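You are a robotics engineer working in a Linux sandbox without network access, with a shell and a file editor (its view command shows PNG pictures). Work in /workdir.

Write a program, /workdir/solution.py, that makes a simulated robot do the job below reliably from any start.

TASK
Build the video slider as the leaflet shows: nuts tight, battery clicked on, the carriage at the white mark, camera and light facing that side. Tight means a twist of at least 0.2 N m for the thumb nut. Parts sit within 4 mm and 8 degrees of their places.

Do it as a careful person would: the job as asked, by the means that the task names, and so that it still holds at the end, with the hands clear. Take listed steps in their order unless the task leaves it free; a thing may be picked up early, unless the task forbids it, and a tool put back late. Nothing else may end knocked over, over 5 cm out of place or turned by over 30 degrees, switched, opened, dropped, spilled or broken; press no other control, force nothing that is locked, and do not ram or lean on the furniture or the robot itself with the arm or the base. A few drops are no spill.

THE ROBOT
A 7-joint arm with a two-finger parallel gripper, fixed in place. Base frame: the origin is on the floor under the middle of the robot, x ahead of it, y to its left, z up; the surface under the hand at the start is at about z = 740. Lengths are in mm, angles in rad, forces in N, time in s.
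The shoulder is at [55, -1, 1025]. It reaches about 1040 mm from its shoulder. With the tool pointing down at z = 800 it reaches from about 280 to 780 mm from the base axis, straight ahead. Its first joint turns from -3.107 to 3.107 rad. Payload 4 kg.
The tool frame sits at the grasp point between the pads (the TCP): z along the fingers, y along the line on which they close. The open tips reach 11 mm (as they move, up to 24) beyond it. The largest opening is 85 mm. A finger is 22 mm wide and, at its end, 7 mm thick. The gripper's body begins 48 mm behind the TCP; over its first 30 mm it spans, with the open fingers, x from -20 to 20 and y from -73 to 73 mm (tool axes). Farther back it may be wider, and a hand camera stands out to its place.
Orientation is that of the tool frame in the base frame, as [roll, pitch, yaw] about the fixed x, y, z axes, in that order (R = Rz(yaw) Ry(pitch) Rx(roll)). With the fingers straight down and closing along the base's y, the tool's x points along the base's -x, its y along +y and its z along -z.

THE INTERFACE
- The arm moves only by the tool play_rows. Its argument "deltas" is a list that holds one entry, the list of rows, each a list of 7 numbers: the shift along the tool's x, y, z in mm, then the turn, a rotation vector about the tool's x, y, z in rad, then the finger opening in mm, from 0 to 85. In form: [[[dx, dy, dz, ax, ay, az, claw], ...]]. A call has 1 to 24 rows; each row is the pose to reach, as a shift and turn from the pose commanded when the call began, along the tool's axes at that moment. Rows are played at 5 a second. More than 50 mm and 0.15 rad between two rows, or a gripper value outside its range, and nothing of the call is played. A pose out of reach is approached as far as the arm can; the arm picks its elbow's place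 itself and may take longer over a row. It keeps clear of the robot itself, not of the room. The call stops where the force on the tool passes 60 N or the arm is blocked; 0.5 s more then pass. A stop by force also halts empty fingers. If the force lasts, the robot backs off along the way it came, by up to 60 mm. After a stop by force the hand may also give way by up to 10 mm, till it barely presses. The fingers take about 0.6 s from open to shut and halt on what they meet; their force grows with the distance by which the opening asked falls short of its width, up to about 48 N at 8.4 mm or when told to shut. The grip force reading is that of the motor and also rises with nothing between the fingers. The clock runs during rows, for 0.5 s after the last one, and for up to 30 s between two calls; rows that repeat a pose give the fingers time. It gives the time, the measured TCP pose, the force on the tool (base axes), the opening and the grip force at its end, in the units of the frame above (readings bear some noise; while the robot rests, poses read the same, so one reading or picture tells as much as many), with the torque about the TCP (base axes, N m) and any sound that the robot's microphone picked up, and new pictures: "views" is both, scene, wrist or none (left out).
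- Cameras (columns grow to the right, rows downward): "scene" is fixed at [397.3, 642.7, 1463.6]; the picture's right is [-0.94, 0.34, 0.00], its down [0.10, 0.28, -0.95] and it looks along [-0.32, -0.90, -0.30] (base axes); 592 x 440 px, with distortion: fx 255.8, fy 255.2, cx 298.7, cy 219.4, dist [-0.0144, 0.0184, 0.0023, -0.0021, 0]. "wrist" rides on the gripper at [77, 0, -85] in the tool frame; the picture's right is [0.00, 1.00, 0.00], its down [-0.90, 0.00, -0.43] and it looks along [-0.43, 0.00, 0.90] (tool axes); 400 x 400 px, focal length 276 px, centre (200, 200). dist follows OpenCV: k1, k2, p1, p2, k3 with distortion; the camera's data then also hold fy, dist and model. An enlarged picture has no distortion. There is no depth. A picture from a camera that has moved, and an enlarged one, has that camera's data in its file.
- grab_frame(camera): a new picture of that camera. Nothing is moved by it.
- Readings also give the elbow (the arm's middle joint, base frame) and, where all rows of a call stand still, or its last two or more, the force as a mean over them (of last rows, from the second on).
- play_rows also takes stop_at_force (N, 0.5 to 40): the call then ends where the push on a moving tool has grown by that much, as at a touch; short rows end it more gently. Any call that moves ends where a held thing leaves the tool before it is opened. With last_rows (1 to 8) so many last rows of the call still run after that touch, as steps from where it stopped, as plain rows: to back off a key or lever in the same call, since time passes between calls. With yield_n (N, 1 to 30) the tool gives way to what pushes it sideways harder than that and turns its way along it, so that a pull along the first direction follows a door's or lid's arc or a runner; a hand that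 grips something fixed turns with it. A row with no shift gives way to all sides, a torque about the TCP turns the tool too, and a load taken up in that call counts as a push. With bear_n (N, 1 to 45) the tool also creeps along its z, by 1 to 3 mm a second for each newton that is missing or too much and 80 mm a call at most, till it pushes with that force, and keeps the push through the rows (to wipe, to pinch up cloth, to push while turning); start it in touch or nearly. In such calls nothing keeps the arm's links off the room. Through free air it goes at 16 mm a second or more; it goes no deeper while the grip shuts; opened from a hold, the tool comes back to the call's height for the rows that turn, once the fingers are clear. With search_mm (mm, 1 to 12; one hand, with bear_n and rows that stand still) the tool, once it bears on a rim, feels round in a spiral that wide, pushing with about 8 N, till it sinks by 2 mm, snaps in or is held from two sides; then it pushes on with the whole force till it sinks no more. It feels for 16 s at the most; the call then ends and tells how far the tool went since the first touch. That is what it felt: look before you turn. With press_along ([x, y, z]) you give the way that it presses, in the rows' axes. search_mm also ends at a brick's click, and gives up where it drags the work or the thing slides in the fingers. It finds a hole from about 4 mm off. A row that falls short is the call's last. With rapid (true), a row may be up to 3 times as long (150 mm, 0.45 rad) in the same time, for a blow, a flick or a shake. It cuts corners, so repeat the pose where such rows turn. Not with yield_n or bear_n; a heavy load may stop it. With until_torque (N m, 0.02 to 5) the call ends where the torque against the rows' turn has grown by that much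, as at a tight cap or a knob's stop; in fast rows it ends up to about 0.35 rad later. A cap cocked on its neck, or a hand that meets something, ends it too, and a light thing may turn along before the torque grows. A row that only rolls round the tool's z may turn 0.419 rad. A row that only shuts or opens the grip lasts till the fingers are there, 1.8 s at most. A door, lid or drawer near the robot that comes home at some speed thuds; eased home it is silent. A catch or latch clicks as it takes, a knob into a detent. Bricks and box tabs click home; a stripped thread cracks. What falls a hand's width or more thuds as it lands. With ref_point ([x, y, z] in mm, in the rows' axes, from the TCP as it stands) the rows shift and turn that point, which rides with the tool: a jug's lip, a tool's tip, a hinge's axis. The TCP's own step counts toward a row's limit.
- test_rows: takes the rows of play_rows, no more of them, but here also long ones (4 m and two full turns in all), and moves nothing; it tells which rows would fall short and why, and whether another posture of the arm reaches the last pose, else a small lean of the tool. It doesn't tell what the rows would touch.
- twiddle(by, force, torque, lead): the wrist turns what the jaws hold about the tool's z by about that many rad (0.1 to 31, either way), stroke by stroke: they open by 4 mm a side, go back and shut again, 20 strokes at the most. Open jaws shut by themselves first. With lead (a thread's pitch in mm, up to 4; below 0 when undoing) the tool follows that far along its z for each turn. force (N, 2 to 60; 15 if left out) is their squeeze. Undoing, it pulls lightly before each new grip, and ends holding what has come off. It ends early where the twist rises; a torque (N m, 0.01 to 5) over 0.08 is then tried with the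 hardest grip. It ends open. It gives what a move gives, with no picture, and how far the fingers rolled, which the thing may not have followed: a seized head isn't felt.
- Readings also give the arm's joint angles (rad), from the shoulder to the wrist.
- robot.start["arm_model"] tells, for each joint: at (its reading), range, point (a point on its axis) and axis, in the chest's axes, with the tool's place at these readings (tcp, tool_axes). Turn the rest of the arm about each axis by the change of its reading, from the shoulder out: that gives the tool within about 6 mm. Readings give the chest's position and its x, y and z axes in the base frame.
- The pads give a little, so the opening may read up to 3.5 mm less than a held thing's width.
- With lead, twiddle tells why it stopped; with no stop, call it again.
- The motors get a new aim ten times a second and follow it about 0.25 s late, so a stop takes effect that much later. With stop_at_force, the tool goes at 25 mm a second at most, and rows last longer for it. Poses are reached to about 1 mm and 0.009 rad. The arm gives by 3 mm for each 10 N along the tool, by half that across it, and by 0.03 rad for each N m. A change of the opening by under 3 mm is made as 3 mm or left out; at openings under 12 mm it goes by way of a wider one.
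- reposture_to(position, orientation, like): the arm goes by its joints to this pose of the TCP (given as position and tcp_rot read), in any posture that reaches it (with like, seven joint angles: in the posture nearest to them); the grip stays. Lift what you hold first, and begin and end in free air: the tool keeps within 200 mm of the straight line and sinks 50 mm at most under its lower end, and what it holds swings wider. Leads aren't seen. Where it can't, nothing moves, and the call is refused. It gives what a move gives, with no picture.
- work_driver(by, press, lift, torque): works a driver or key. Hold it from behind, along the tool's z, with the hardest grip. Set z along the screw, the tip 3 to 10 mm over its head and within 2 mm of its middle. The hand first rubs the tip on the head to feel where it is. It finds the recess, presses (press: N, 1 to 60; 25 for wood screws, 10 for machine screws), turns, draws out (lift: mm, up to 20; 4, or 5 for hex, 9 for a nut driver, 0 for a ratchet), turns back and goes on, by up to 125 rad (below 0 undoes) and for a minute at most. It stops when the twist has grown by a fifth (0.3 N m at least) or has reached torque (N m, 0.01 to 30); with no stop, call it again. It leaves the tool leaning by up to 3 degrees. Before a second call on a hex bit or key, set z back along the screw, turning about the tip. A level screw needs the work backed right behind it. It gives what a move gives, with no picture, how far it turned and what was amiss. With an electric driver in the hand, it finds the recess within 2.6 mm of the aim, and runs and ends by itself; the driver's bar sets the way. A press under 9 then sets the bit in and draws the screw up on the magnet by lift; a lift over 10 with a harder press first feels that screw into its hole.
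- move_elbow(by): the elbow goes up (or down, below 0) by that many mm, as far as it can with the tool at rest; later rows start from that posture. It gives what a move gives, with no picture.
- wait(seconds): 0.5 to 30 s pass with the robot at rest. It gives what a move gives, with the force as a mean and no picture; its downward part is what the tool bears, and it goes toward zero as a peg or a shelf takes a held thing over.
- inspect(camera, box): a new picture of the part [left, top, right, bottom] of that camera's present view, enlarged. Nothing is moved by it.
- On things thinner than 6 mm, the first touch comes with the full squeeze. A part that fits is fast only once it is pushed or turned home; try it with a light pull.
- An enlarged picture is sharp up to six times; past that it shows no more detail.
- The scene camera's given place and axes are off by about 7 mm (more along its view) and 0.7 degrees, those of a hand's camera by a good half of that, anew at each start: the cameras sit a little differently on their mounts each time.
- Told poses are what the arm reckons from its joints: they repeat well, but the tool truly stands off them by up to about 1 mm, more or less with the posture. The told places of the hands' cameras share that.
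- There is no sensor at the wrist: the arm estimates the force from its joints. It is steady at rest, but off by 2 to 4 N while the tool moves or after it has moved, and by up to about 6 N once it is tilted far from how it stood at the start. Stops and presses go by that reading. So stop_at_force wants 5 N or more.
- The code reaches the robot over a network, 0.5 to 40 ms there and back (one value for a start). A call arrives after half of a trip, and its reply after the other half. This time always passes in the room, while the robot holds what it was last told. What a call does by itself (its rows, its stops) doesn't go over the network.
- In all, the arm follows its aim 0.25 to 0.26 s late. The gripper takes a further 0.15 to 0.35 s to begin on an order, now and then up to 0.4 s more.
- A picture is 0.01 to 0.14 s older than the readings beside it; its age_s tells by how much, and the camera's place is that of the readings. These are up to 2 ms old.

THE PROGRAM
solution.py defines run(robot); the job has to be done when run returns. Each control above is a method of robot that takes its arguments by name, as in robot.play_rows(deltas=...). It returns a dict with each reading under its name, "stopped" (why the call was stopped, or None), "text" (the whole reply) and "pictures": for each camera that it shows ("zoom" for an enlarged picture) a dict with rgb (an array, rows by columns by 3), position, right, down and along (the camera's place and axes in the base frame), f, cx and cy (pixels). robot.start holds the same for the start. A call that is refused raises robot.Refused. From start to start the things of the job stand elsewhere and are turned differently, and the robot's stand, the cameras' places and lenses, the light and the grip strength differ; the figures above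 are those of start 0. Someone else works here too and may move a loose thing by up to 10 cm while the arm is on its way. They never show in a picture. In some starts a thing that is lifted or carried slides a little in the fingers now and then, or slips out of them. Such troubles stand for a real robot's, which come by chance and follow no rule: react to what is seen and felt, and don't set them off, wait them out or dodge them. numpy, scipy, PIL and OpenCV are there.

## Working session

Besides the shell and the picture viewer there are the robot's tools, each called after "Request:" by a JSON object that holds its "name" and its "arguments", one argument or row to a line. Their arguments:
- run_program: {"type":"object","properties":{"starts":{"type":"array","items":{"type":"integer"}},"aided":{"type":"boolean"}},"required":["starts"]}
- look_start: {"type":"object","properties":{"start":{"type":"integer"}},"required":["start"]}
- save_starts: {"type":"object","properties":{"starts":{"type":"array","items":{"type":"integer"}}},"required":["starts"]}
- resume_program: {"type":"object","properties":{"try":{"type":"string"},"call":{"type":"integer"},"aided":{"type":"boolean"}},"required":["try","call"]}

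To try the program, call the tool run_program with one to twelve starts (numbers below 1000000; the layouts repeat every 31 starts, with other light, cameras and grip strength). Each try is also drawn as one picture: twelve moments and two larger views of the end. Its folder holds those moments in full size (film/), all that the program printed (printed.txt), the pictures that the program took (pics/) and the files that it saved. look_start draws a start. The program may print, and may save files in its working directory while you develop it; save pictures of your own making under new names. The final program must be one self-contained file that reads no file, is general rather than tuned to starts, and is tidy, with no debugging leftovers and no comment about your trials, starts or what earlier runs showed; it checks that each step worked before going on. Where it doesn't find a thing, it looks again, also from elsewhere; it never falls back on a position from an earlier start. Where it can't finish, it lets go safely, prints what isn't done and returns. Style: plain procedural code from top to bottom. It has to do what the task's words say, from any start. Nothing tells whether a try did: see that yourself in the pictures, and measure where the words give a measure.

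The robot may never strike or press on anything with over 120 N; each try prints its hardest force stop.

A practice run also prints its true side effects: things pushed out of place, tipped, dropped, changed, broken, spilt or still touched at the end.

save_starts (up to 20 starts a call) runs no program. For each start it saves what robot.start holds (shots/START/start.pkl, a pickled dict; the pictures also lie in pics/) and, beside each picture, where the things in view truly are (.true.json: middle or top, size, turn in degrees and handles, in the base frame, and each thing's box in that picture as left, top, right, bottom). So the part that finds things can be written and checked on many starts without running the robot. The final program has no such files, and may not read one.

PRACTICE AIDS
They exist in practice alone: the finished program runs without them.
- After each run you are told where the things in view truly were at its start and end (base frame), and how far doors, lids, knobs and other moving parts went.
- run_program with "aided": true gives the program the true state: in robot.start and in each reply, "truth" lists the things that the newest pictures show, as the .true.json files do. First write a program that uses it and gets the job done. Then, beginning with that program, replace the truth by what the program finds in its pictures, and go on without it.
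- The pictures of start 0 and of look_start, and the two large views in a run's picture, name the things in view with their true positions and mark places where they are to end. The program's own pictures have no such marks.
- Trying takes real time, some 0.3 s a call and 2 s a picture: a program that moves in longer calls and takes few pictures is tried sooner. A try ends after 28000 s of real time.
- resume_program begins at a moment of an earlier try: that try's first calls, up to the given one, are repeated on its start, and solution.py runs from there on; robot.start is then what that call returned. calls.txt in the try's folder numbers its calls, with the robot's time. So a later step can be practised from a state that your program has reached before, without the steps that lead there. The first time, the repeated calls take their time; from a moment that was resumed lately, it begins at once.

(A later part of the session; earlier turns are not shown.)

View /workdir/tmp/a.png

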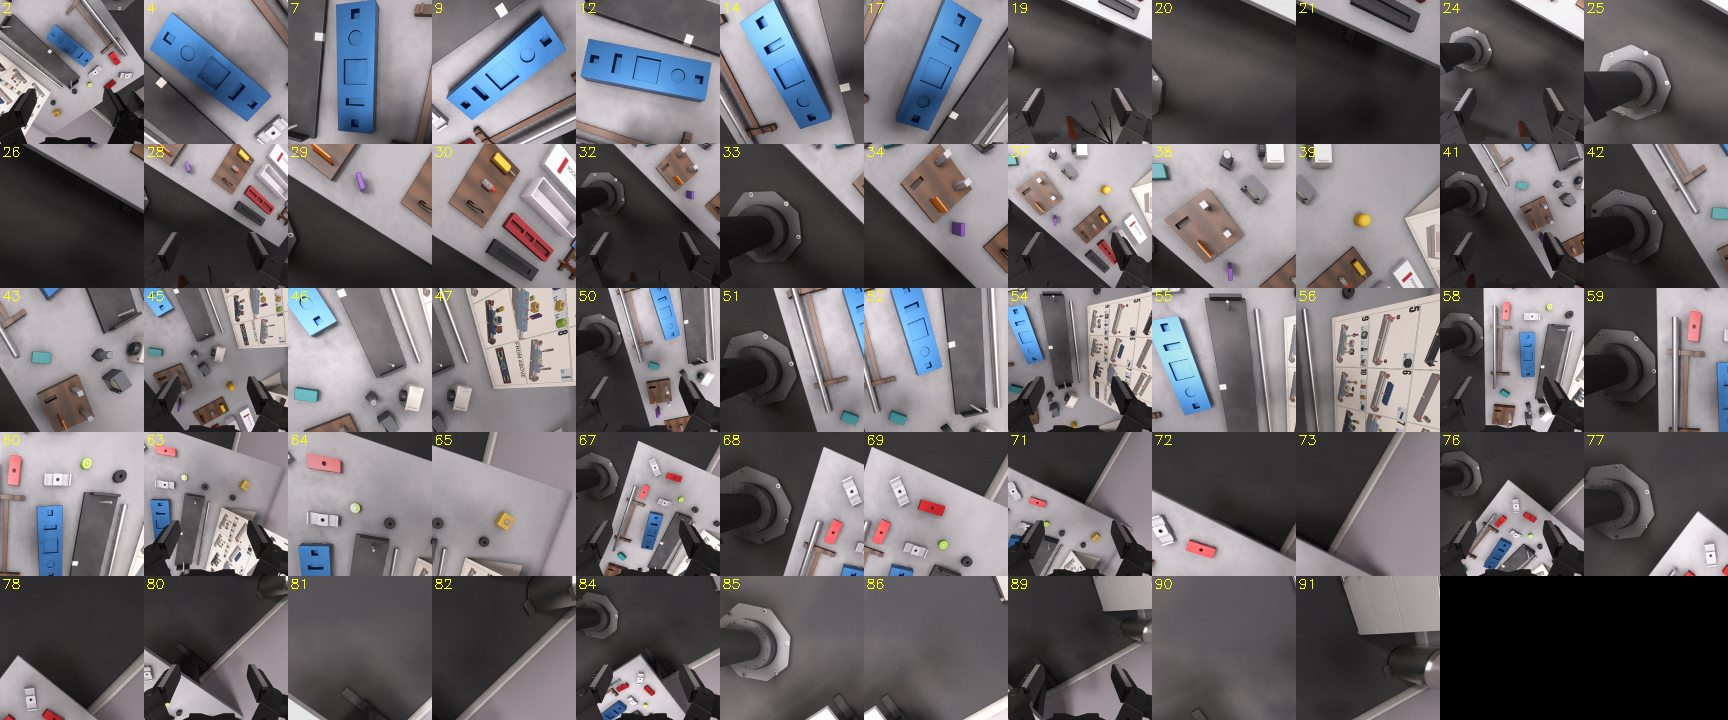

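```bash
cd /workdir && ls -la . src dev runs && cat src/00_head.py src/10_geometry.py
```

```text
.:
total 48
drwxr-xr-x  9 agent agent 4096 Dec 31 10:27 .
drwxr-xr-x 22 root  root  4096 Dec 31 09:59 ..
drwxr-xr-x  2 agent agent 4096 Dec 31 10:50 dev
drwxr-xr-x  2 agent agent 4096 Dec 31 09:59 pics
drwxr-xr-x 17 agent agent 4096 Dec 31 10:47 runs
drwxr-xr-x 22 agent agent 4096 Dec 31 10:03 shots
-rw-r--r--  1 agent agent 5071 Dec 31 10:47 solution.py
drwxr-xr-x  2 agent agent 4096 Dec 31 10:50 src
drwxr-xr-x  3 agent agent 4096 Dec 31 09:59 start0
drwxr-xr-x  2 agent agent 4096 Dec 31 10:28 tmp

dev:
total 48
drwxr-xr-x 2 agent agent 4096 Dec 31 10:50 .
drwxr-xr-x 9 agent agent 4096 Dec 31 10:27 ..
-rw-r--r-- 1 agent agent 7150 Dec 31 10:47 geometry0.py
-rw-r--r-- 1 agent agent 8756 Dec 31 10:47 measure.py
-rw-r--r-- 1 agent agent  929 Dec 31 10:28 measure2.py
-rw-r--r-- 1 agent agent  855 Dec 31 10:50 mont.py
-rw-r--r-- 1 agent agent 1367 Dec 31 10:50 off.py
-rw-r--r-- 1 agent agent  493 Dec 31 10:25 tags.py
-rw-r--r-- 1 agent agent 4087 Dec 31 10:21 xlib.py

runs:
total 68
drwxr-xr-x 17 agent agent 4096 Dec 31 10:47 .
drwxr-xr-x  9 agent agent 4096 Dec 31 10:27 ..
drwxr-xr-x  4 agent agent 4096 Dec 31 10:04 002_start4
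drwxr-xr-x  4 agent agent 4096 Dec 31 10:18 003_start4
drwxr-xr-x  4 agent agent 4096 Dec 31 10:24 004_start4
drwxr-xr-x  4 agent agent 4096 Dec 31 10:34 005_start4
drwxr-xr-x  4 agent agent 4096 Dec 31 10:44 006_start4
drwxr-xr-x  4 agent agent 4096 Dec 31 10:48 007_start0
drwxr-xr-x  4 agent agent 4096 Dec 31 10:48 007_start1
drwxr-xr-x  4 agent agent 4096 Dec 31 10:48 007_start11
drwxr-xr-x  4 agent agent 4096 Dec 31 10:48 007_start13
drwxr-xr-x  4 agent agent 4096 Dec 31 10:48 007_start15
drwxr-xr-x  4 agent agent 4096 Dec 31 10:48 007_start18
drwxr-xr-x  4 agent agent 4096 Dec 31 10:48 007_start3
drwxr-xr-x  4 agent agent 4096 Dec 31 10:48 007_start7
drwxr-xr-x  4 agent agent 4096 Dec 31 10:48 007_start8
drwxr-xr-x  4 agent agent 4096 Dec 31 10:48 007_start9

src:
total 44
drwxr-xr-x 2 agent agent  4096 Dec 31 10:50 .
drwxr-xr-x 9 agent agent  4096 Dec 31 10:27 ..
-rw-r--r-- 1 agent agent   953 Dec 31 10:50 00_head.py
-rw-r--r-- 1 agent agent  7446 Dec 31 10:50 10_geometry.py
-rw-r--r-- 1 agent agent  6868 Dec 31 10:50 20_parts.py
-rw-r--r-- 1 agent agent 14703 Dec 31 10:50 40_vision.py
"""Builds the video slider that the leaflet shows.

Every part has a small model of boxes and drums. The hand camera finds the parts
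by fitting the models' edges to its pictures. Each part is then gripped, measured
again in the fingers and over its seat, set in, and looked at once more.
Lengths are in mm, angles in rad, forces in N. Poses are 4x4 matrices.
"""
from functools import lru_cache
from types import SimpleNamespace

import cv2
import numpy as np
from scipy.spatial import ConvexHull
from scipy.spatial.transform import Rotation

TURN = 2 * np.pi
BENCH = 740.0

# Hue ranges in degrees; the other colours are shades of grey.
HUES = {'red': (-22, 11), 'wood': (5, 38), 'orange': (17, 40), 'yellow': (30, 64), 'lime': (62, 105),
        'teal': (160, 195), 'blue': (195, 232), 'purple': (250, 295)}
COLOURS = [*HUES, 'grey', 'dark', 'white']

state = SimpleNamespace()


class Trouble(Exception):
    """A step did not work as it should."""


# ---------------------------------------------------------------- poses

X, Y, Z = np.eye(3)
inv = np.linalg.inv
norm = np.linalg.norm


def unit(v):
    return v / np.maximum(norm(v, axis=-1, keepdims=True), 1e-9)


def wrap(angle):
    return (angle + np.pi) % (2 * np.pi) - np.pi


def pose(place=(0, 0, 0), turn=(0, 0, 0)):
    """A 4x4 pose from a place and a rotation vector."""
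    T = np.eye(4)
    T[:3, :3] = cv2.Rodrigues(np.array(turn, float))[0]
    T[:3, 3] = place
    return T


def turn_of(T):
    return Rotation.from_matrix(T[:3, :3]).as_rotvec()


def yaw_of(T):
    return np.arctan2(T[1, 0], T[0, 0])


def moved(T, shift=(0, 0, 0), turn=(0, 0, 0)):
    """T shifted, and turned about its own origin, both in base axes."""
    return pose(T[:3, 3] + shift, turn) @ pose(-T[:3, 3]) @ T


def apply(T, points):
    return points @ T[:3, :3].T + T[:3, 3]


def bearing(angle):
    return np.array([np.cos(angle), np.sin(angle), 0.0])


# ---------------------------------------------------------------- shapes
# A shape is convex. It has planes (normal, offset) that bound it, skin points
# (place, normal) and edge points (place, the two normals that meet there,
# rounding radius, weight of the edge where it is not on the silhouette).

def spaced(low, high, step):
    count = max(1, int((high - low) / step + 0.63))
    return low + (high - low) * (np.arange(count) + 0.5) / count


def box(xs, ys, zs, colour='grey', rounding=0.3, step=2.0):
    """Each extent is a pair of bounds, or a width that is centred on zero."""
    span = np.array([s if np.ndim(s) else (-s / 2, s / 2) for s in (xs, ys, zs)], float)
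    span.sort(axis=1)
    axes = np.eye(3)
    planes, edges, skin = [], [], []
    for i, j, k in ((0, 1, 2), (1, 2, 0), (2, 0, 1)):
        for side in (0, 1):
            n = axes[i] * (2 * side - 1)
            face = axes[i] * span[i, side]
            planes.append([*n, n @ face])
            skin += [[*(face + axes[j] * a + axes[k] * b), *n]
                     for a in spaced(*span[j], 2.5 * step) for b in spaced(*span[k], 2.5 * step)]
            for other in (0, 1):
                m = axes[j] * (2 * other - 1)
                corner = face + axes[j] * span[j, other] - rounding * (n + m)
                edges += [[*(corner + axes[k] * a), *n, *m, rounding, 1 / (1 + 8 * rounding ** 2)]
                          for a in spaced(span[k, 0] + rounding, span[k, 1] - rounding, step)]
    return SimpleNamespace(planes=np.array(planes), edges=np.array(edges), skin=np.array(skin), colour=colour)


def drum(diameter, low, high, colour='grey', axis=2, middle=(0, 0, 0)):
    w, u, v = np.roll(np.eye(3), -axis, axis=0)
    middle, r = np.array(middle, float), diameter / 2

    def out(a):
        return np.cos(a) * u + np.sin(a) * v

    planes = [[*w, high + middle @ w], [*-w, -low - middle @ w]]
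    planes += [[*out(a), 0.98 * r + middle @ out(a)] for a in spaced(0, TURN, TURN / 16)]
    edges = [[*(middle + h * w), *out(a), *out(a + TURN / 8), r, 0]
             for a in spaced(0, TURN, TURN / 8) for h in spaced(low, high, 2)]
    skin = [[*(middle + r * out(a) + h * w), *out(a)] for a in spaced(0, TURN, 5 / r) for h in spaced(low, high, 5)]
    for h, n in ((low, -w), (high, w)):
        edges += [[*(middle + r * out(a) + h * w), *n, *out(a), 0, 1] for a in spaced(0, TURN, min(2 / r, 0.3))]
        skin += [[*(middle + s * out(a) + h * w), *n] for s in spaced(0, r, 5) for a in spaced(0, TURN, 5 / s)]
    return SimpleNamespace(planes=np.array(planes), edges=np.array(edges), skin=np.array(skin), colour=colour)


def dome(diameter, height, colour):
    """The upper half of a ball whose middle is at that height."""
    def out(a, b):
        return np.cos(b) * bearing(a) + np.sin(b) * Z

    middle, r = height * Z, diameter / 2
    normals = [out(a, b) for a in spaced(0, TURN, 0.6) for b in (0.2, 0.7, 1.2)]
    planes = [[*-Z, -height]] + [[*n, 0.92 * r + n @ middle] for n in normals]
    edges = [[*middle, *out(a, 0), *Z, r, 0] for a in spaced(0, TURN, 2 / r)]
    skin = [[*(middle + r * n), *n] for n in normals]
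    return SimpleNamespace(planes=np.array(planes), edges=np.array(edges), skin=np.array(skin), colour=colour)


def rim(shape, normal=Z):
    """Only the outline of one face of a shape: the mouth of a hole, or a print."""
    first, second = (shape.edges[:, i:i + 3] @ normal > 0.99 for i in (3, 6))
    return SimpleNamespace(planes=None, edges=shape.edges[first | second], skin=shape.skin[:0], colour=None)


def distance(solids, points):
    """How far the points lie outside all the solids; below zero inside."""
    return np.min([(points @ s[:, :3].T - s[:, 3]).max(axis=-1) for s in solids], axis=0)


def model(*shapes):
    """Shapes joined to one body, without the edges that lie flush or inside."""
    solids = [s.planes for s in shapes if s.planes is not None]
    edges = []
    for shape in shapes:
        e = shape.edges
        others = [s for s in solids if s is not shape.planes]
        if shape.planes is not None and others:
            n, m = e[:, 3:6], e[:, 6:9]
            corner = e[:, :3] + e[:, 9:10] * np.where(e[:, 10:] > 0, n + m, unit(n + m))
            beyond, left, right = (distance(others, corner + 0.3 * (a * n + b * m)) < 0
                                   for a, b in ((1, 1), (1, -1), (-1, 1)))
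            e = e[beyond.astype(int) == left.astype(int) + right]
        edges.append(e)
    edges = np.vstack(edges)
    skin = np.vstack([s.skin for s in shapes])
    colours = np.array([COLOURS.index(s.colour) for s in shapes for _ in s.skin])
    bare = distance(solids, skin[:, :3] + 0.5 * skin[:, 3:]) > 0
    cloud = np.vstack([skin[bare, :3], edges[:, :3] + edges[:, 9:10] * unit(edges[:, 3:6] + edges[:, 6:9])])
    low, high = cloud.min(axis=0), cloud.max(axis=0)
    middle = (low + high) / 2
    return SimpleNamespace(solids=solids, edges=edges, skin=skin[bare], colours=colours[bare], cloud=cloud, low=low,
                           high=high, middle=middle, radius=norm(cloud - middle, axis=1).max(), templates={})


def hidden(solids, points, eye):
    """Which points have one of the solids between them and the eye."""
    rays = eye - points
    result = np.zeros(len(points), bool)
    for s in solids:
        speed = rays @ s[:, :3].T + 1e-12
        at = (s[:, 3] - 0.05 - points @ s[:, :3].T) / speed
        enter = np.where(speed < 0, at, 0).max(axis=1, initial=0)
        result |= enter < np.where(speed > 0, at, 1).min(axis=1, initial=1)
    return result


def contour(body, eye):
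    """The edge points of a body that the eye sees, the directions across them, and their weights."""
    e = body.edges
    sight = eye - e[:, :3]
    a = (sight * e[:, 3:6]).sum(axis=1) - e[:, 9]
    b = (sight * e[:, 6:9]).sum(axis=1) - e[:, 9]
    facing = (a * b < 0) | ((a > 0) & (b > 0) & (e[:, 10] > 0))
    e, a, b = e[facing], a[facing, None], b[facing, None]
    n, m, rounding, outline = e[:, 3:6], e[:, 6:9], e[:, 9:10], a * b < 0
    normal = unit(np.where(outline, abs(b) * n + abs(a) * m, n + m))
    points = e[:, :3] + rounding * normal
    sideways = np.cross(unit(np.cross(n, m)), unit(points - eye))
    across = np.where(outline, normal, unit(sideways))
    weight = np.where(outline[:, 0], 1.0, e[:, 10]) * norm(sideways, axis=1)
    seen = ~hidden(body.solids, points + 0.6 * rounding * (e[:, 10:] > 0) * unit(n + m), eye)
    return points[seen], across[seen], weight[seen]
```

```bash
cd /workdir && cat src/20_parts.py
```

```text
# ---------------------------------------------------------------- the parts
# A part's origin is under its middle, with z up as it sits in the slider.
# The base's x runs along the rods, and its white mark is on the -y side.

SIDES = (1, -1)
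STUD_X = 159.2
ROD_Y = 18.0


def spins(count, axis=Z, flip_at=None):
    """The poses in which a part looks the same: turns about an axis, and perhaps end for end."""
    result = [pose(turn=axis * TURN * k / count) for k in range(count)]
    if flip_at is not None:
        result += [T @ pose(2 * flip_at * axis, np.roll(axis, 1) * np.pi) for T in result]
    return result


def grip(middle, across, width, half, cost=0.0):
    """Two opposite faces to hold: their middle, the way across, the width, and their half extents."""
    return SimpleNamespace(middle=np.array(middle, float), across=across, width=width,
                           half=np.array(half, float), cost=cost)


def kind(body, alike, grips=(), count=1, heights=(0.0,), squeeze=6.0):
    """The heights are those over the bench at which the origin of a loose, upright one may be."""
    return SimpleNamespace(body=body, alike=alike, grips=grips, count=count, heights=heights, squeeze=squeeze)


def grooved(length, slab, ribs, colour):
    """A slab with three ribs, between which the two rods lie."""
    return [box(length, 58.8, slab, colour), box(length, 20, ribs, colour),
            *(box(length, (26.1 * s, 29.4 * s), ribs, colour) for s in SIDES)]


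def pocket(x, length, width, top, y=0.0):
    return rim(box((x - length / 2, x + length / 2), (y - width / 2, y + width / 2), (0, top), rounding=0))


KINDS = {
    'base': kind(
        model(box(356, 80, (0, 11.8), 'dark', 0.8, 3), pocket(0, 12.2, 14.4, 12, y=-33.1),
              *(box((172.2 * s, 178 * s), 60, (11.8, 37.6), 'dark', 0.5) for s in SIDES),
              *(drum(6, 11.8, 61, middle=(STUD_X * s, 0, 0)) for s in SIDES)),
        spins(1)),
    'carriage': kind(
        model(*grooved(190, (6, 25.4), (0, 6), 'blue'), pocket(0, 37, 37, 25.4), pocket(46, 11, 30.8, 25.4),
              *(pocket(80 * s, 12.9, 12.9, 25.4) for s in SIDES), rim(drum(21.3, 0, 25.4, middle=(-48, 0, 0)))),
        spins(1), [grip((0, 0, 13), Y, 58.8, (90, 0, 12.4))], squeeze=9),
    'saddle': kind(
        model(*grooved(24, (0, 12.7), (12.7, 19.5), 'grey'), rim(drum(7.3, 0, 19.5)), rim(drum(7.3, 0, 19.5), -Z)),
        spins(2), [grip((0, 0, 10), Y, 58.8, (12, 0, 9.5)), grip((0, 0, 9), X, 24, (0, 29, 9), 3)], 2),
    'clamp': kind(
        model(*grooved(24, (6.4, 15.5), (0, 6.4), 'red'), rim(drum(7.5, 0, 15.5)), rim(drum(7.5, 0, 15.5), -Z)),
        spins(2), [grip((0, 0, 8), Y, 58.8, (12, 0, 7.5)), grip((0, 0, 9), X, 24, (0, 29, 6.5), 1)], 2),
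    'rod': kind(
        model(drum(15, -171, 171, axis=0)),
        spins(24, X, 0), [grip((0, 0, 0), Y, 15, (170, 0, 0.5))], 2, (7.5, 19.3), 9),
    'nut': kind(
        model(drum(26.1, 4.6, 15.7, 'dark'), drum(16, 0, 4.6, 'dark'), rim(drum(7.8, 0, 15.7))),
        spins(24), [grip((0, 0, 10), Y, 26, (0.5, 0, 5.7))], 2),
    'drive': kind(
        model(box(10, 30, (0, 52), 'purple', 2)),
        spins(2, flip_at=26), [grip((0, 0, 26), X, 10, (0, 15, 26)), grip((0, 0, 26), Y, 30, (5, 0, 26), 0.2)]),
    'riser': kind(
        model(box(36, 36, (0, 24), 'yellow', 1.5), box(12, 12, (24, 32), 'grey', 0.6)),
        spins(4), [grip((0, 0, 12), Y, 36, (18, 0, 12))]),
    'level': kind(
        model(drum(20, 0.3, 15.8, 'lime'), rim(drum(4.7, 0, 15.8))),
        spins(24), [grip((0, 0, 8), Y, 20, (0.5, 0, 7.8))]),
    'post': kind(
        model(box(12, 12, (0, 70), 'grey', 0.7)),
        spins(4, flip_at=35), [grip((0, 0, 56), Y, 12, (6, 0, 14))], 2, (4.7,)),
    'camera': kind(
        model(box(58, 36, (0, 43.6), 'white'), drum(28.5, -30.7, -18, 'dark', 1, (0, 0, 23.7)),
              *(box((22.9 * s, 25.4 * s), 24, (43.6, 47.5), 'white') for s in SIDES)),
        spins(1), [grip((0, 0, 26), X, 58, (0, 18, 17.6)), grip((0, 0, 22), Z, 43.6, (20, 18, 0), 3)]),
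    'light': kind(
        model(box(46, 26, (0, 43.8)), box(46, (-20.5, -13), (0, 5.8)),
              *(box((19.8 * s, 23 * s), (-17.4, -13), (5.8, 43.8)) for s in SIDES),
              *(box((16.1 * s, 23 * s), (-20.5, -17.4), (5.8, 43.8)) for s in SIDES)),
        spins(1), [grip((0, -1, 26), X, 46, (0, 14, 17.8)), grip((0, 0, 28), Y, 26, (14, 0, 15.8), 0.6),
                   grip((0, 0, 22), Z, 43.8, (23, 13, 0), 3)]),
    'microphone': kind(
        model(box(22, 22, (0, 21.8), 'dark'), drum(16, 21.8, 58.3), rim(drum(13, 0, 59.8))),
        spins(4), [grip((0, 0, 44), Y, 16, (0.5, 0, 15.8))]),
    'filter': kind(
        model(box(38.6, 3.2, (0, 52), 'orange', 0.5)),
        spins(2, flip_at=26), [grip((0, 0, 36), Y, 3.2, (19, 0, 16)), grip((0, 0, 36), X, 38.6, (0, 1.6, 16), 1)],
        heights=(6.0,)),
    'windscreen': kind(
        model(drum(32, 0, 29, 'yellow'), dome(31.6, 28, 'yellow')),
        spins(24), [grip((0, 0, 17), Y, 32, (0.5, 0, 12))], squeeze=2.5),
    'battery': kind(
        model(box(44, 26, (0, 18), 'teal', 2.3)),
        spins(2, flip_at=9), [grip((0, 0, 9), Y, 26, (22, 0, 9)), grip((0, 0, 9), X, 44, (0, 13, 9), 0.6),
                              grip((0, 0, 9), Z, 18, (22, 13, 0), 3)]),
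    'stand': kind(
        model(box(120, 110, (0, 19.6), 'wood', step=3), pocket(-35.5, 12, 32.3, 19.6, y=-30)), spins(1)),
    'rack': kind(
        model(box(186, 12, (0, 6), 'wood'), *(box((93 * s, 105 * s), 84, (0, 12), 'wood') for s in SIDES)), spins(2)),
    'leaflet': kind(model(box(420, (0, 297), (-2, 0), 'white', 0, 6)), spins(1), count=2),
}
LEAFLET_LEAN = pose((0, 0, 2), (1.05, 0, 0))


# ---------------------------------------------------------------- the hand

def tip_of(opening):
    """How far the finger tips reach beyond the TCP."""
    return 24.0 - 55 * (1 - np.sqrt(1 - ((opening / 2 - 5.5) / 57.15) ** 2))


@lru_cache(maxsize=None)
def hand_at(opening):
    """The hand in the tool frame: its pads, its fingers with the pads, and all of it."""
    def pair(xs, inner, outer, zs):
        return [box(xs, (inner * s, outer * s), zs, rounding=0, step=5) for s in SIDES]

    half, tip = opening / 2, tip_of(opening)
    pads = pair(22, half, half + 7.3, (tip - 37, tip))
    links = [*pair(18, half + 7.3, half + 14, (tip - 37, tip - 6)), *pair(39, half, half + 27, (tip - 50, tip - 37)),
             *pair(39, 0.8 * half, min(half + 34, 73), (tip - 60, tip - 50))]
    palm = [box(40, 124 + opening / 4, (-92, tip - 60), step=8), box(84, 84, (-170, -72), step=12),
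            box((35, 105), 46, (-128, -72), step=8), box((30, 80), 98, (-175, -128), step=12),
            box(98, 98, (-365, -170), step=20)]
    return SimpleNamespace(pads=model(*pads), fingers=model(*pads, *links), rest=model(*links, *palm))


def hand(opening):
    return hand_at(int(round(min(max(opening, 0), 85))))
```

```bash
cd /workdir && cat src/40_vision.py
```

```text
# ---------------------------------------------------------------- pictures

NOMINAL_MOUNT = pose((76.87, 0, -84.43), (-0.3489, -0.3489, 1.5425))


def develop(data):
    """A picture of the hand camera, with the tool's pose from both the reading and the camera's data."""
    told = pose(data['position'], Rotation.from_matrix(
        np.column_stack([data['right'], data['down'], data['along']])).as_rotvec())
    read = state.tool @ NOMINAL_MOUNT
    state.camera_gaps.append([*(read[:3, 3] - told[:3, 3]), *turn_of(read @ inv(told))])
    gap = np.mean(state.camera_gaps, axis=0)
    tool = moved(told, gap[:3], gap[3:]) @ inv(NOMINAL_MOUNT)
    tool[:3, 3] = (tool[:3, 3] + state.tool[:3, 3]) / 2
    rgb = np.asarray(data['rgb'], np.float32)
    smooth = cv2.GaussianBlur(rgb, (0, 0), 0.8)
    grain = max(1.0, float(np.median(norm(smooth[::4, 1:] - smooth[::4, :-1], axis=2))))
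    return SimpleNamespace(rgb=rgb, smooth=smooth, grain=grain, tool=tool, opening=state.opening, f=data['f'],
                           centre=np.array([data['cx'], data['cy']]) - 0.5, size=len(rgb), cache={})


def camera_of(picture):
    return picture.tool @ state.mount


def eye_of(picture):
    return camera_of(picture)[:3, 3]


def project(picture, points):
    local = apply(inv(camera_of(picture)), points)
    return local[..., :2] / np.maximum(local[..., 2:], 1) * picture.f + picture.centre


def rays_of(picture, pixels):
    flat = (pixels - picture.centre) / picture.f
    return np.concatenate([flat, np.ones_like(flat[..., :1])], axis=-1) @ camera_of(picture)[:3, :3].T


def pixel_size(picture, point):
    return norm(point - eye_of(picture)) / picture.f


def sample(image, pixels, smooth=cv2.INTER_NEAREST):
    grid = np.clip(pixels, -9, 9999).astype(np.float32).reshape(len(pixels), -1, 2)
    return cv2.remap(image, grid, None, smooth).reshape(pixels.shape[:-1] + image.shape[2:])


def open_view(picture):
    """One where the picture shows the room, zero on the fingers and at the border."""
    if 'open' not in picture.cache:
        mask = np.zeros((picture.size, picture.size), np.uint8)
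        mask[3:-3, 3:-3] = 1
        fingers = hand(picture.opening).fingers
        for solid in fingers.solids:
            corners = np.array(np.meshgrid(*solid[:, 3].reshape(3, 2) * (-1, 1))).reshape(3, -1).T
            corners += 0.6 * np.sign(corners - corners.mean(axis=0))
            outline = cv2.convexHull(project(picture, apply(picture.tool, corners)).astype(np.int32))
            cv2.fillConvexPoly(mask, outline, 0)
        picture.cache['open'] = mask
    return picture.cache['open']


def in_view(picture, points):
    return sample(open_view(picture), project(picture, points)) > 0 if len(points) else np.zeros(0, bool)


def colour_masks(picture):
    """For each pixel, one bit for each of the colours that it may have."""
    if 'colours' not in picture.cache:
        hue, saturation, value = cv2.split(cv2.cvtColor(picture.smooth / state.cast, cv2.COLOR_RGB2HSV))
        bright = np.percentile(value[::4, ::4], 85)
        vivid = saturation * value > 12
        masks = [vivid & ((hue - low) % 360 < high - low) & (saturation > {'wood': 0.1, 'orange': 0.5}.get(name, 0.22))
                 for name, (low, high) in HUES.items()]
        plain = (saturation < 0.25) | ~vivid
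        masks += [plain, plain & (value < 0.72 * bright), plain & (value > 0.6 * bright)]
        picture.cache['colours'] = sum(mask.astype(np.uint16) << k for k, mask in enumerate(masks))
    return picture.cache['colours']


def edge_field(picture, blur):
    """Edge directions as doubled angles, of length one on a clear edge, spread by that many pixels."""
    level = int(round(2 * np.log2(max(blur, 0.5))))
    if level not in picture.cache:
        blur = 2 ** (level / 2)
        image = picture.smooth if blur < 2 else cv2.GaussianBlur(picture.rgb, (0, 0), blur / 2)
        gx, gy = (cv2.Scharr(image, cv2.CV_32F, *d, scale=max(blur / 2, 1) / 32) for d in ((1, 0), (0, 1)))
        xx, yy, xy = (gx * gx).sum(axis=2), (gy * gy).sum(axis=2), (gx * gy).sum(axis=2)
        mask = open_view(picture).astype(np.float32)
        gain = mask / (xx + yy + (3 + 1.5 * picture.grain) ** 2)
        field = cv2.GaussianBlur(np.dstack([(xx - yy) * gain, 2 * xy * gain]), (0, 0), blur)
        picture.cache[level] = np.dstack([field, mask]).astype(np.float16)
    return picture.cache[level].astype(np.float32)


def doubled(picture, points, across):
    """The doubled angle, in the picture, of the direction across each edge."""
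    along = np.cross(across, unit(points - eye_of(picture)))
    u, v = unit(project(picture, points + along) - project(picture, points)).T
    return np.stack([v * v - u * u, -2 * u * v], axis=-1)


# ---------------------------------------------------------------- fitting a model to pictures

def unblocked(picture, points, blockers):
    """Which points show in the picture, with the blockers (body, pose) standing in the room."""
    free, eye = in_view(picture, points), eye_of(picture)
    for body, T in blockers:
        middle = apply(T, body.middle) - eye
        near = np.flatnonzero(free & (norm(np.cross(unit(points - eye), middle), axis=1) < body.radius))
        if len(near):
            free[near] = ~hidden(body.solids, apply(inv(T), points[near]), apply(inv(T), eye))
    return free


def visible_edges(body, T, picture, blockers=()):
    points, across, weight = contour(body, apply(inv(T), eye_of(picture)))
    points, across = apply(T, points), across @ T[:3, :3].T
    free = unblocked(picture, points, blockers)
    return points[free], across[free], weight[free], weight[free].sum() / max(weight.sum(), 1e-6)


def match_edges(picture, points, across, reach):
    """How far across each model edge the picture's nearest clear edge lies, and how clear it is."""
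    step = max(pixel_size(picture, points.mean(axis=0)) / 2, reach / 20)
    count = int(reach / step) + 3
    offsets = np.arange(-count, count + 1) * step
    along = np.cross(across, unit(points - eye_of(picture)))
    profile = sum(sample(picture.smooth, project(picture, (points + side * along)[:, None] + across[:, None]
                                                 * offsets[:, None]), cv2.INTER_CUBIC) for side in (-0.6, 0, 0.6)) / 3
    slope = norm(profile[:, 2:] - profile[:, :-2], axis=2)
    inner = slope[:, 1:-1]
    peaks = (inner >= slope[:, 2:]) & (inner > slope[:, :-2])
    merit = peaks * inner / (inner + 8 + 3 * picture.grain) * np.exp(-(offsets[2:-2] / reach) ** 2)
    rows, best = np.arange(len(points)), merit.argmax(axis=1)
    before, at, after = slope[rows, best], slope[rows, best + 1], slope[rows, best + 2]
    gap = offsets[best + 2] + step * np.clip((before - after) / 2 / np.minimum(before - 2 * at + after, -1e-6), -1, 1)
    return gap, peaks.any(axis=1) * at ** 2 / (at ** 2 + (2 + 2 * picture.grain) ** 2)


def edge_terms(body, T, picture, reach, blockers=()):
    """Edge points, the directions across them, their gaps to the picture's edges, and robust weights."""
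    points, across, weight, _ = visible_edges(body, T, picture, blockers)
    if not len(points):
        return points, across, weight, weight
    size = pixel_size(picture, points.mean(axis=0))
    reach = max(reach, 2 * size)
    gap, clear = match_edges(picture, points, across, reach)
    return points, across, gap, weight * clear / (1 + (gap / (0.4 * reach)) ** 2) ** 2 / (0.3 ** 2 + size ** 2)


def fit(body, T, pictures, play, blockers=(), reaches=(3, 2, 1.5, 1, 0.7, 0.7), about=None):
    """The pose near T that fits the pictures best.

    play tells how far the pose may be off: three shifts and three turns in the frame `about`,
    which by default has the base's axes and lies in the middle of the body.
    """
    about = pose(apply(T, body.middle)) if about is None else about
    stiffness = np.diag(1 / np.square(play))
    change, start = np.zeros(6), inv(about) @ T
    for reach in reaches:
        normal, pull = stiffness.copy(), -stiffness @ change
        for picture in pictures:
            points, across, gap, weight = edge_terms(body, T, picture, reach, blockers)
            across = across @ about[:3, :3]
            slopes = np.hstack([across, np.cross(apply(inv(about), points) - change[:3], across)])
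            normal += slopes.T @ (slopes * weight[:, None])
            pull += slopes.T @ (weight * gap)
        change += np.linalg.solve(normal, pull)
        T = about @ pose(change[:3], change[3:]) @ start
    return T


def support(body, T, pictures, blockers=(), tolerance=0.4):
    """The shares of a model's visible edges and colours that the pictures bear out, and how much of it shows."""
    edges, colours, shown = np.array([0, 1e-6]), np.array([0, 1e-6]), 0.0
    for picture in pictures:
        points, across, weight, share = visible_edges(body, T, picture, blockers)
        if not len(points):
            continue
        near = max(tolerance, 1.1 * pixel_size(picture, points.mean(axis=0)))
        gap, clear = match_edges(picture, points, across, 2 * near)
        found = unit(sample(edge_field(picture, 0.7), project(picture, points + across * gap[:, None]))[:, :2])
        aligned = (found * doubled(picture, points, across)).sum(axis=1) > 0.75
        edges += weight @ (aligned * (abs(gap) < near) * np.minimum(1.5 * clear, 1)), weight.sum()
        shown += share
        eye = apply(inv(T), eye_of(picture))
        facing = (unit(eye - body.skin[:, :3]) * body.skin[:, 3:]).sum(axis=1)
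        index = np.flatnonzero(facing > 0.2)[::len(facing) // 500 + 1]
        spots = apply(T, body.skin[index, :3])
        area = facing[index] * unblocked(picture, spots, blockers) * ~hidden(body.solids, body.skin[index, :3], eye)
        colours += area @ (sample(colour_masks(picture), project(picture, spots)) >> body.colours[index] & 1), area.sum()
    return SimpleNamespace(edges=edges[0] / edges[1], colours=colours[0] / colours[1], shown=shown)


def quality(body, T, pictures, blockers=(), tolerance=0.4):
    """One number from 0 to 1 for how surely the body is there."""
    found = support(body, T, pictures, blockers, tolerance)
    return found.edges * min(1, found.colours / 0.6) * min(1, found.shown / 0.15)


# ---------------------------------------------------------------- searching for a model

def template(body, eye):
    """A few evenly spread edge points of a body, as seen from about the direction of the eye."""
    key = tuple(np.round(unit(eye - body.middle) * 8).astype(int))
    if key not in body.templates:
        points, across, weight = contour(body, body.middle + unit(np.array(key, float)) * 400)
        chosen = np.searchsorted(np.cumsum(weight), spaced(0, weight.sum(), weight.sum() / 64))
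        body.templates[key] = points[chosen], across[chosen]
    return body.templates[key]


def scan(body, poses, shifts, pictures, blur):
    """Tries each pose at each shift. Gives the best score at each shift and the number of its pose."""
    total = np.zeros((len(poses), len(shifts)), np.float32)
    count = np.full_like(total, 16)
    for picture in pictures:
        camera, centre = camera_of(picture), shifts.mean(axis=0)
        field = edge_field(picture, blur / pixel_size(picture, poses[0][:3, 3] + centre))
        lens = np.array([[picture.f, 0, picture.centre[0]], [0, picture.f, picture.centre[1]], [0, 0, 1]])
        lens = lens @ camera[:3, :3].T
        spread = (lens @ (shifts - centre).T).astype(np.float32)
        for k, T in enumerate(poses):
            points, across = template(body, (camera[:3, 3] - centre - T[:3, 3]) @ T[:3, :3])
            points = apply(T, points) + centre
            weights = np.zeros((len(points), 3, 2), np.float32)
            weights[:, :2, 0], weights[:, 2, 1] = doubled(picture, points, across @ T[:3, :3].T), 1
            u, v, depth = spread[:, :, None] + (lens @ (points - camera[:3, 3]).T).astype(np.float32)[:, None]
            depth = np.maximum(depth, 20)
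            sums = cv2.remap(field, u / depth, v / depth, cv2.INTER_NEAREST).reshape(len(shifts), -1) \
                @ weights.reshape(-1, 2)
            total[k] += sums[:, 0]
            count[k] += sums[:, 1]
    scores = total / count
    return scores.max(axis=0), scores.argmax(axis=0)


def best_pictures(pictures, points, count):
    """The pictures that show most of the points, the sharper ones first."""
    shares = [in_view(p, points).mean() for p in pictures]
    merits = [share - 0.15 * pixel_size(p, points.mean(axis=0)) for share, p in zip(shares, pictures)]
    return [pictures[k] for k in np.argsort(merits)[::-1][:count] if shares[k] > 0.2]


def promising(body, middles, pictures):
    """Which places for the body's middle have its main colour and some edges about them."""
    colour = np.bincount(body.colours).argmax()
    votes = np.zeros(len(middles))
    for picture in pictures:
        span = 2 * int(min(np.sort(body.high - body.low)[1] / 2 + 2, 60) / pixel_size(picture, middles.mean(axis=0))) + 1
        pixels = project(picture, middles)
        tinted = cv2.dilate((colour_masks(picture) >> colour & 1).astype(np.uint8), np.ones((span // 3 + 1,) * 2))
        field = edge_field(picture, 1)
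        edgy = cv2.dilate((field[..., 0] ** 2 + field[..., 1] ** 2 > 0.2).astype(np.uint8), np.ones((span, span)))
        votes += sample(open_view(picture), pixels) * (sample(tinted & edgy, pixels) - 0.45)
    return votes > 0


def search(body, poses, places, step, pictures, keep):
    """The most likely few of the poses at the places, well apart from each other."""
    found = []
    lift = np.mean([apply(T, body.middle) for T in poses], axis=0)
    blocks = np.floor((places[:, :2] - places[:, :2].min(axis=0)) / (40 * step)) @ (1, 1000)
    for block in np.unique(blocks):
        shifts = places[blocks == block]
        ring = np.array([bearing(a) * (body.radius / 2 + 15 * step) for a in spaced(0, TURN, 0.7)])
        chosen = best_pictures(pictures, np.vstack([shifts[::len(shifts) // 9 + 1], shifts.mean(axis=0) + ring]) + lift, 3)
        shifts = shifts[promising(body, shifts + lift, chosen)]
        if len(shifts):
            scores, which = scan(body, poses, shifts, chosen, step / 2)
            for _ in range(min(keep, 4)):
                best = scores.argmax()
                found.append((scores[best], moved(poses[which[best]], shifts[best])))
                scores[norm(shifts - shifts[best], axis=1) < 4 * step] = -1
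    result = []
    for score, T in sorted(found, key=lambda entry: -entry[0]):
        if score > 0.12 and all(norm(apply(T, body.middle) - apply(U, body.middle)) > 3 * step for U in result):
            result.append(T)
    return result[:keep]
```

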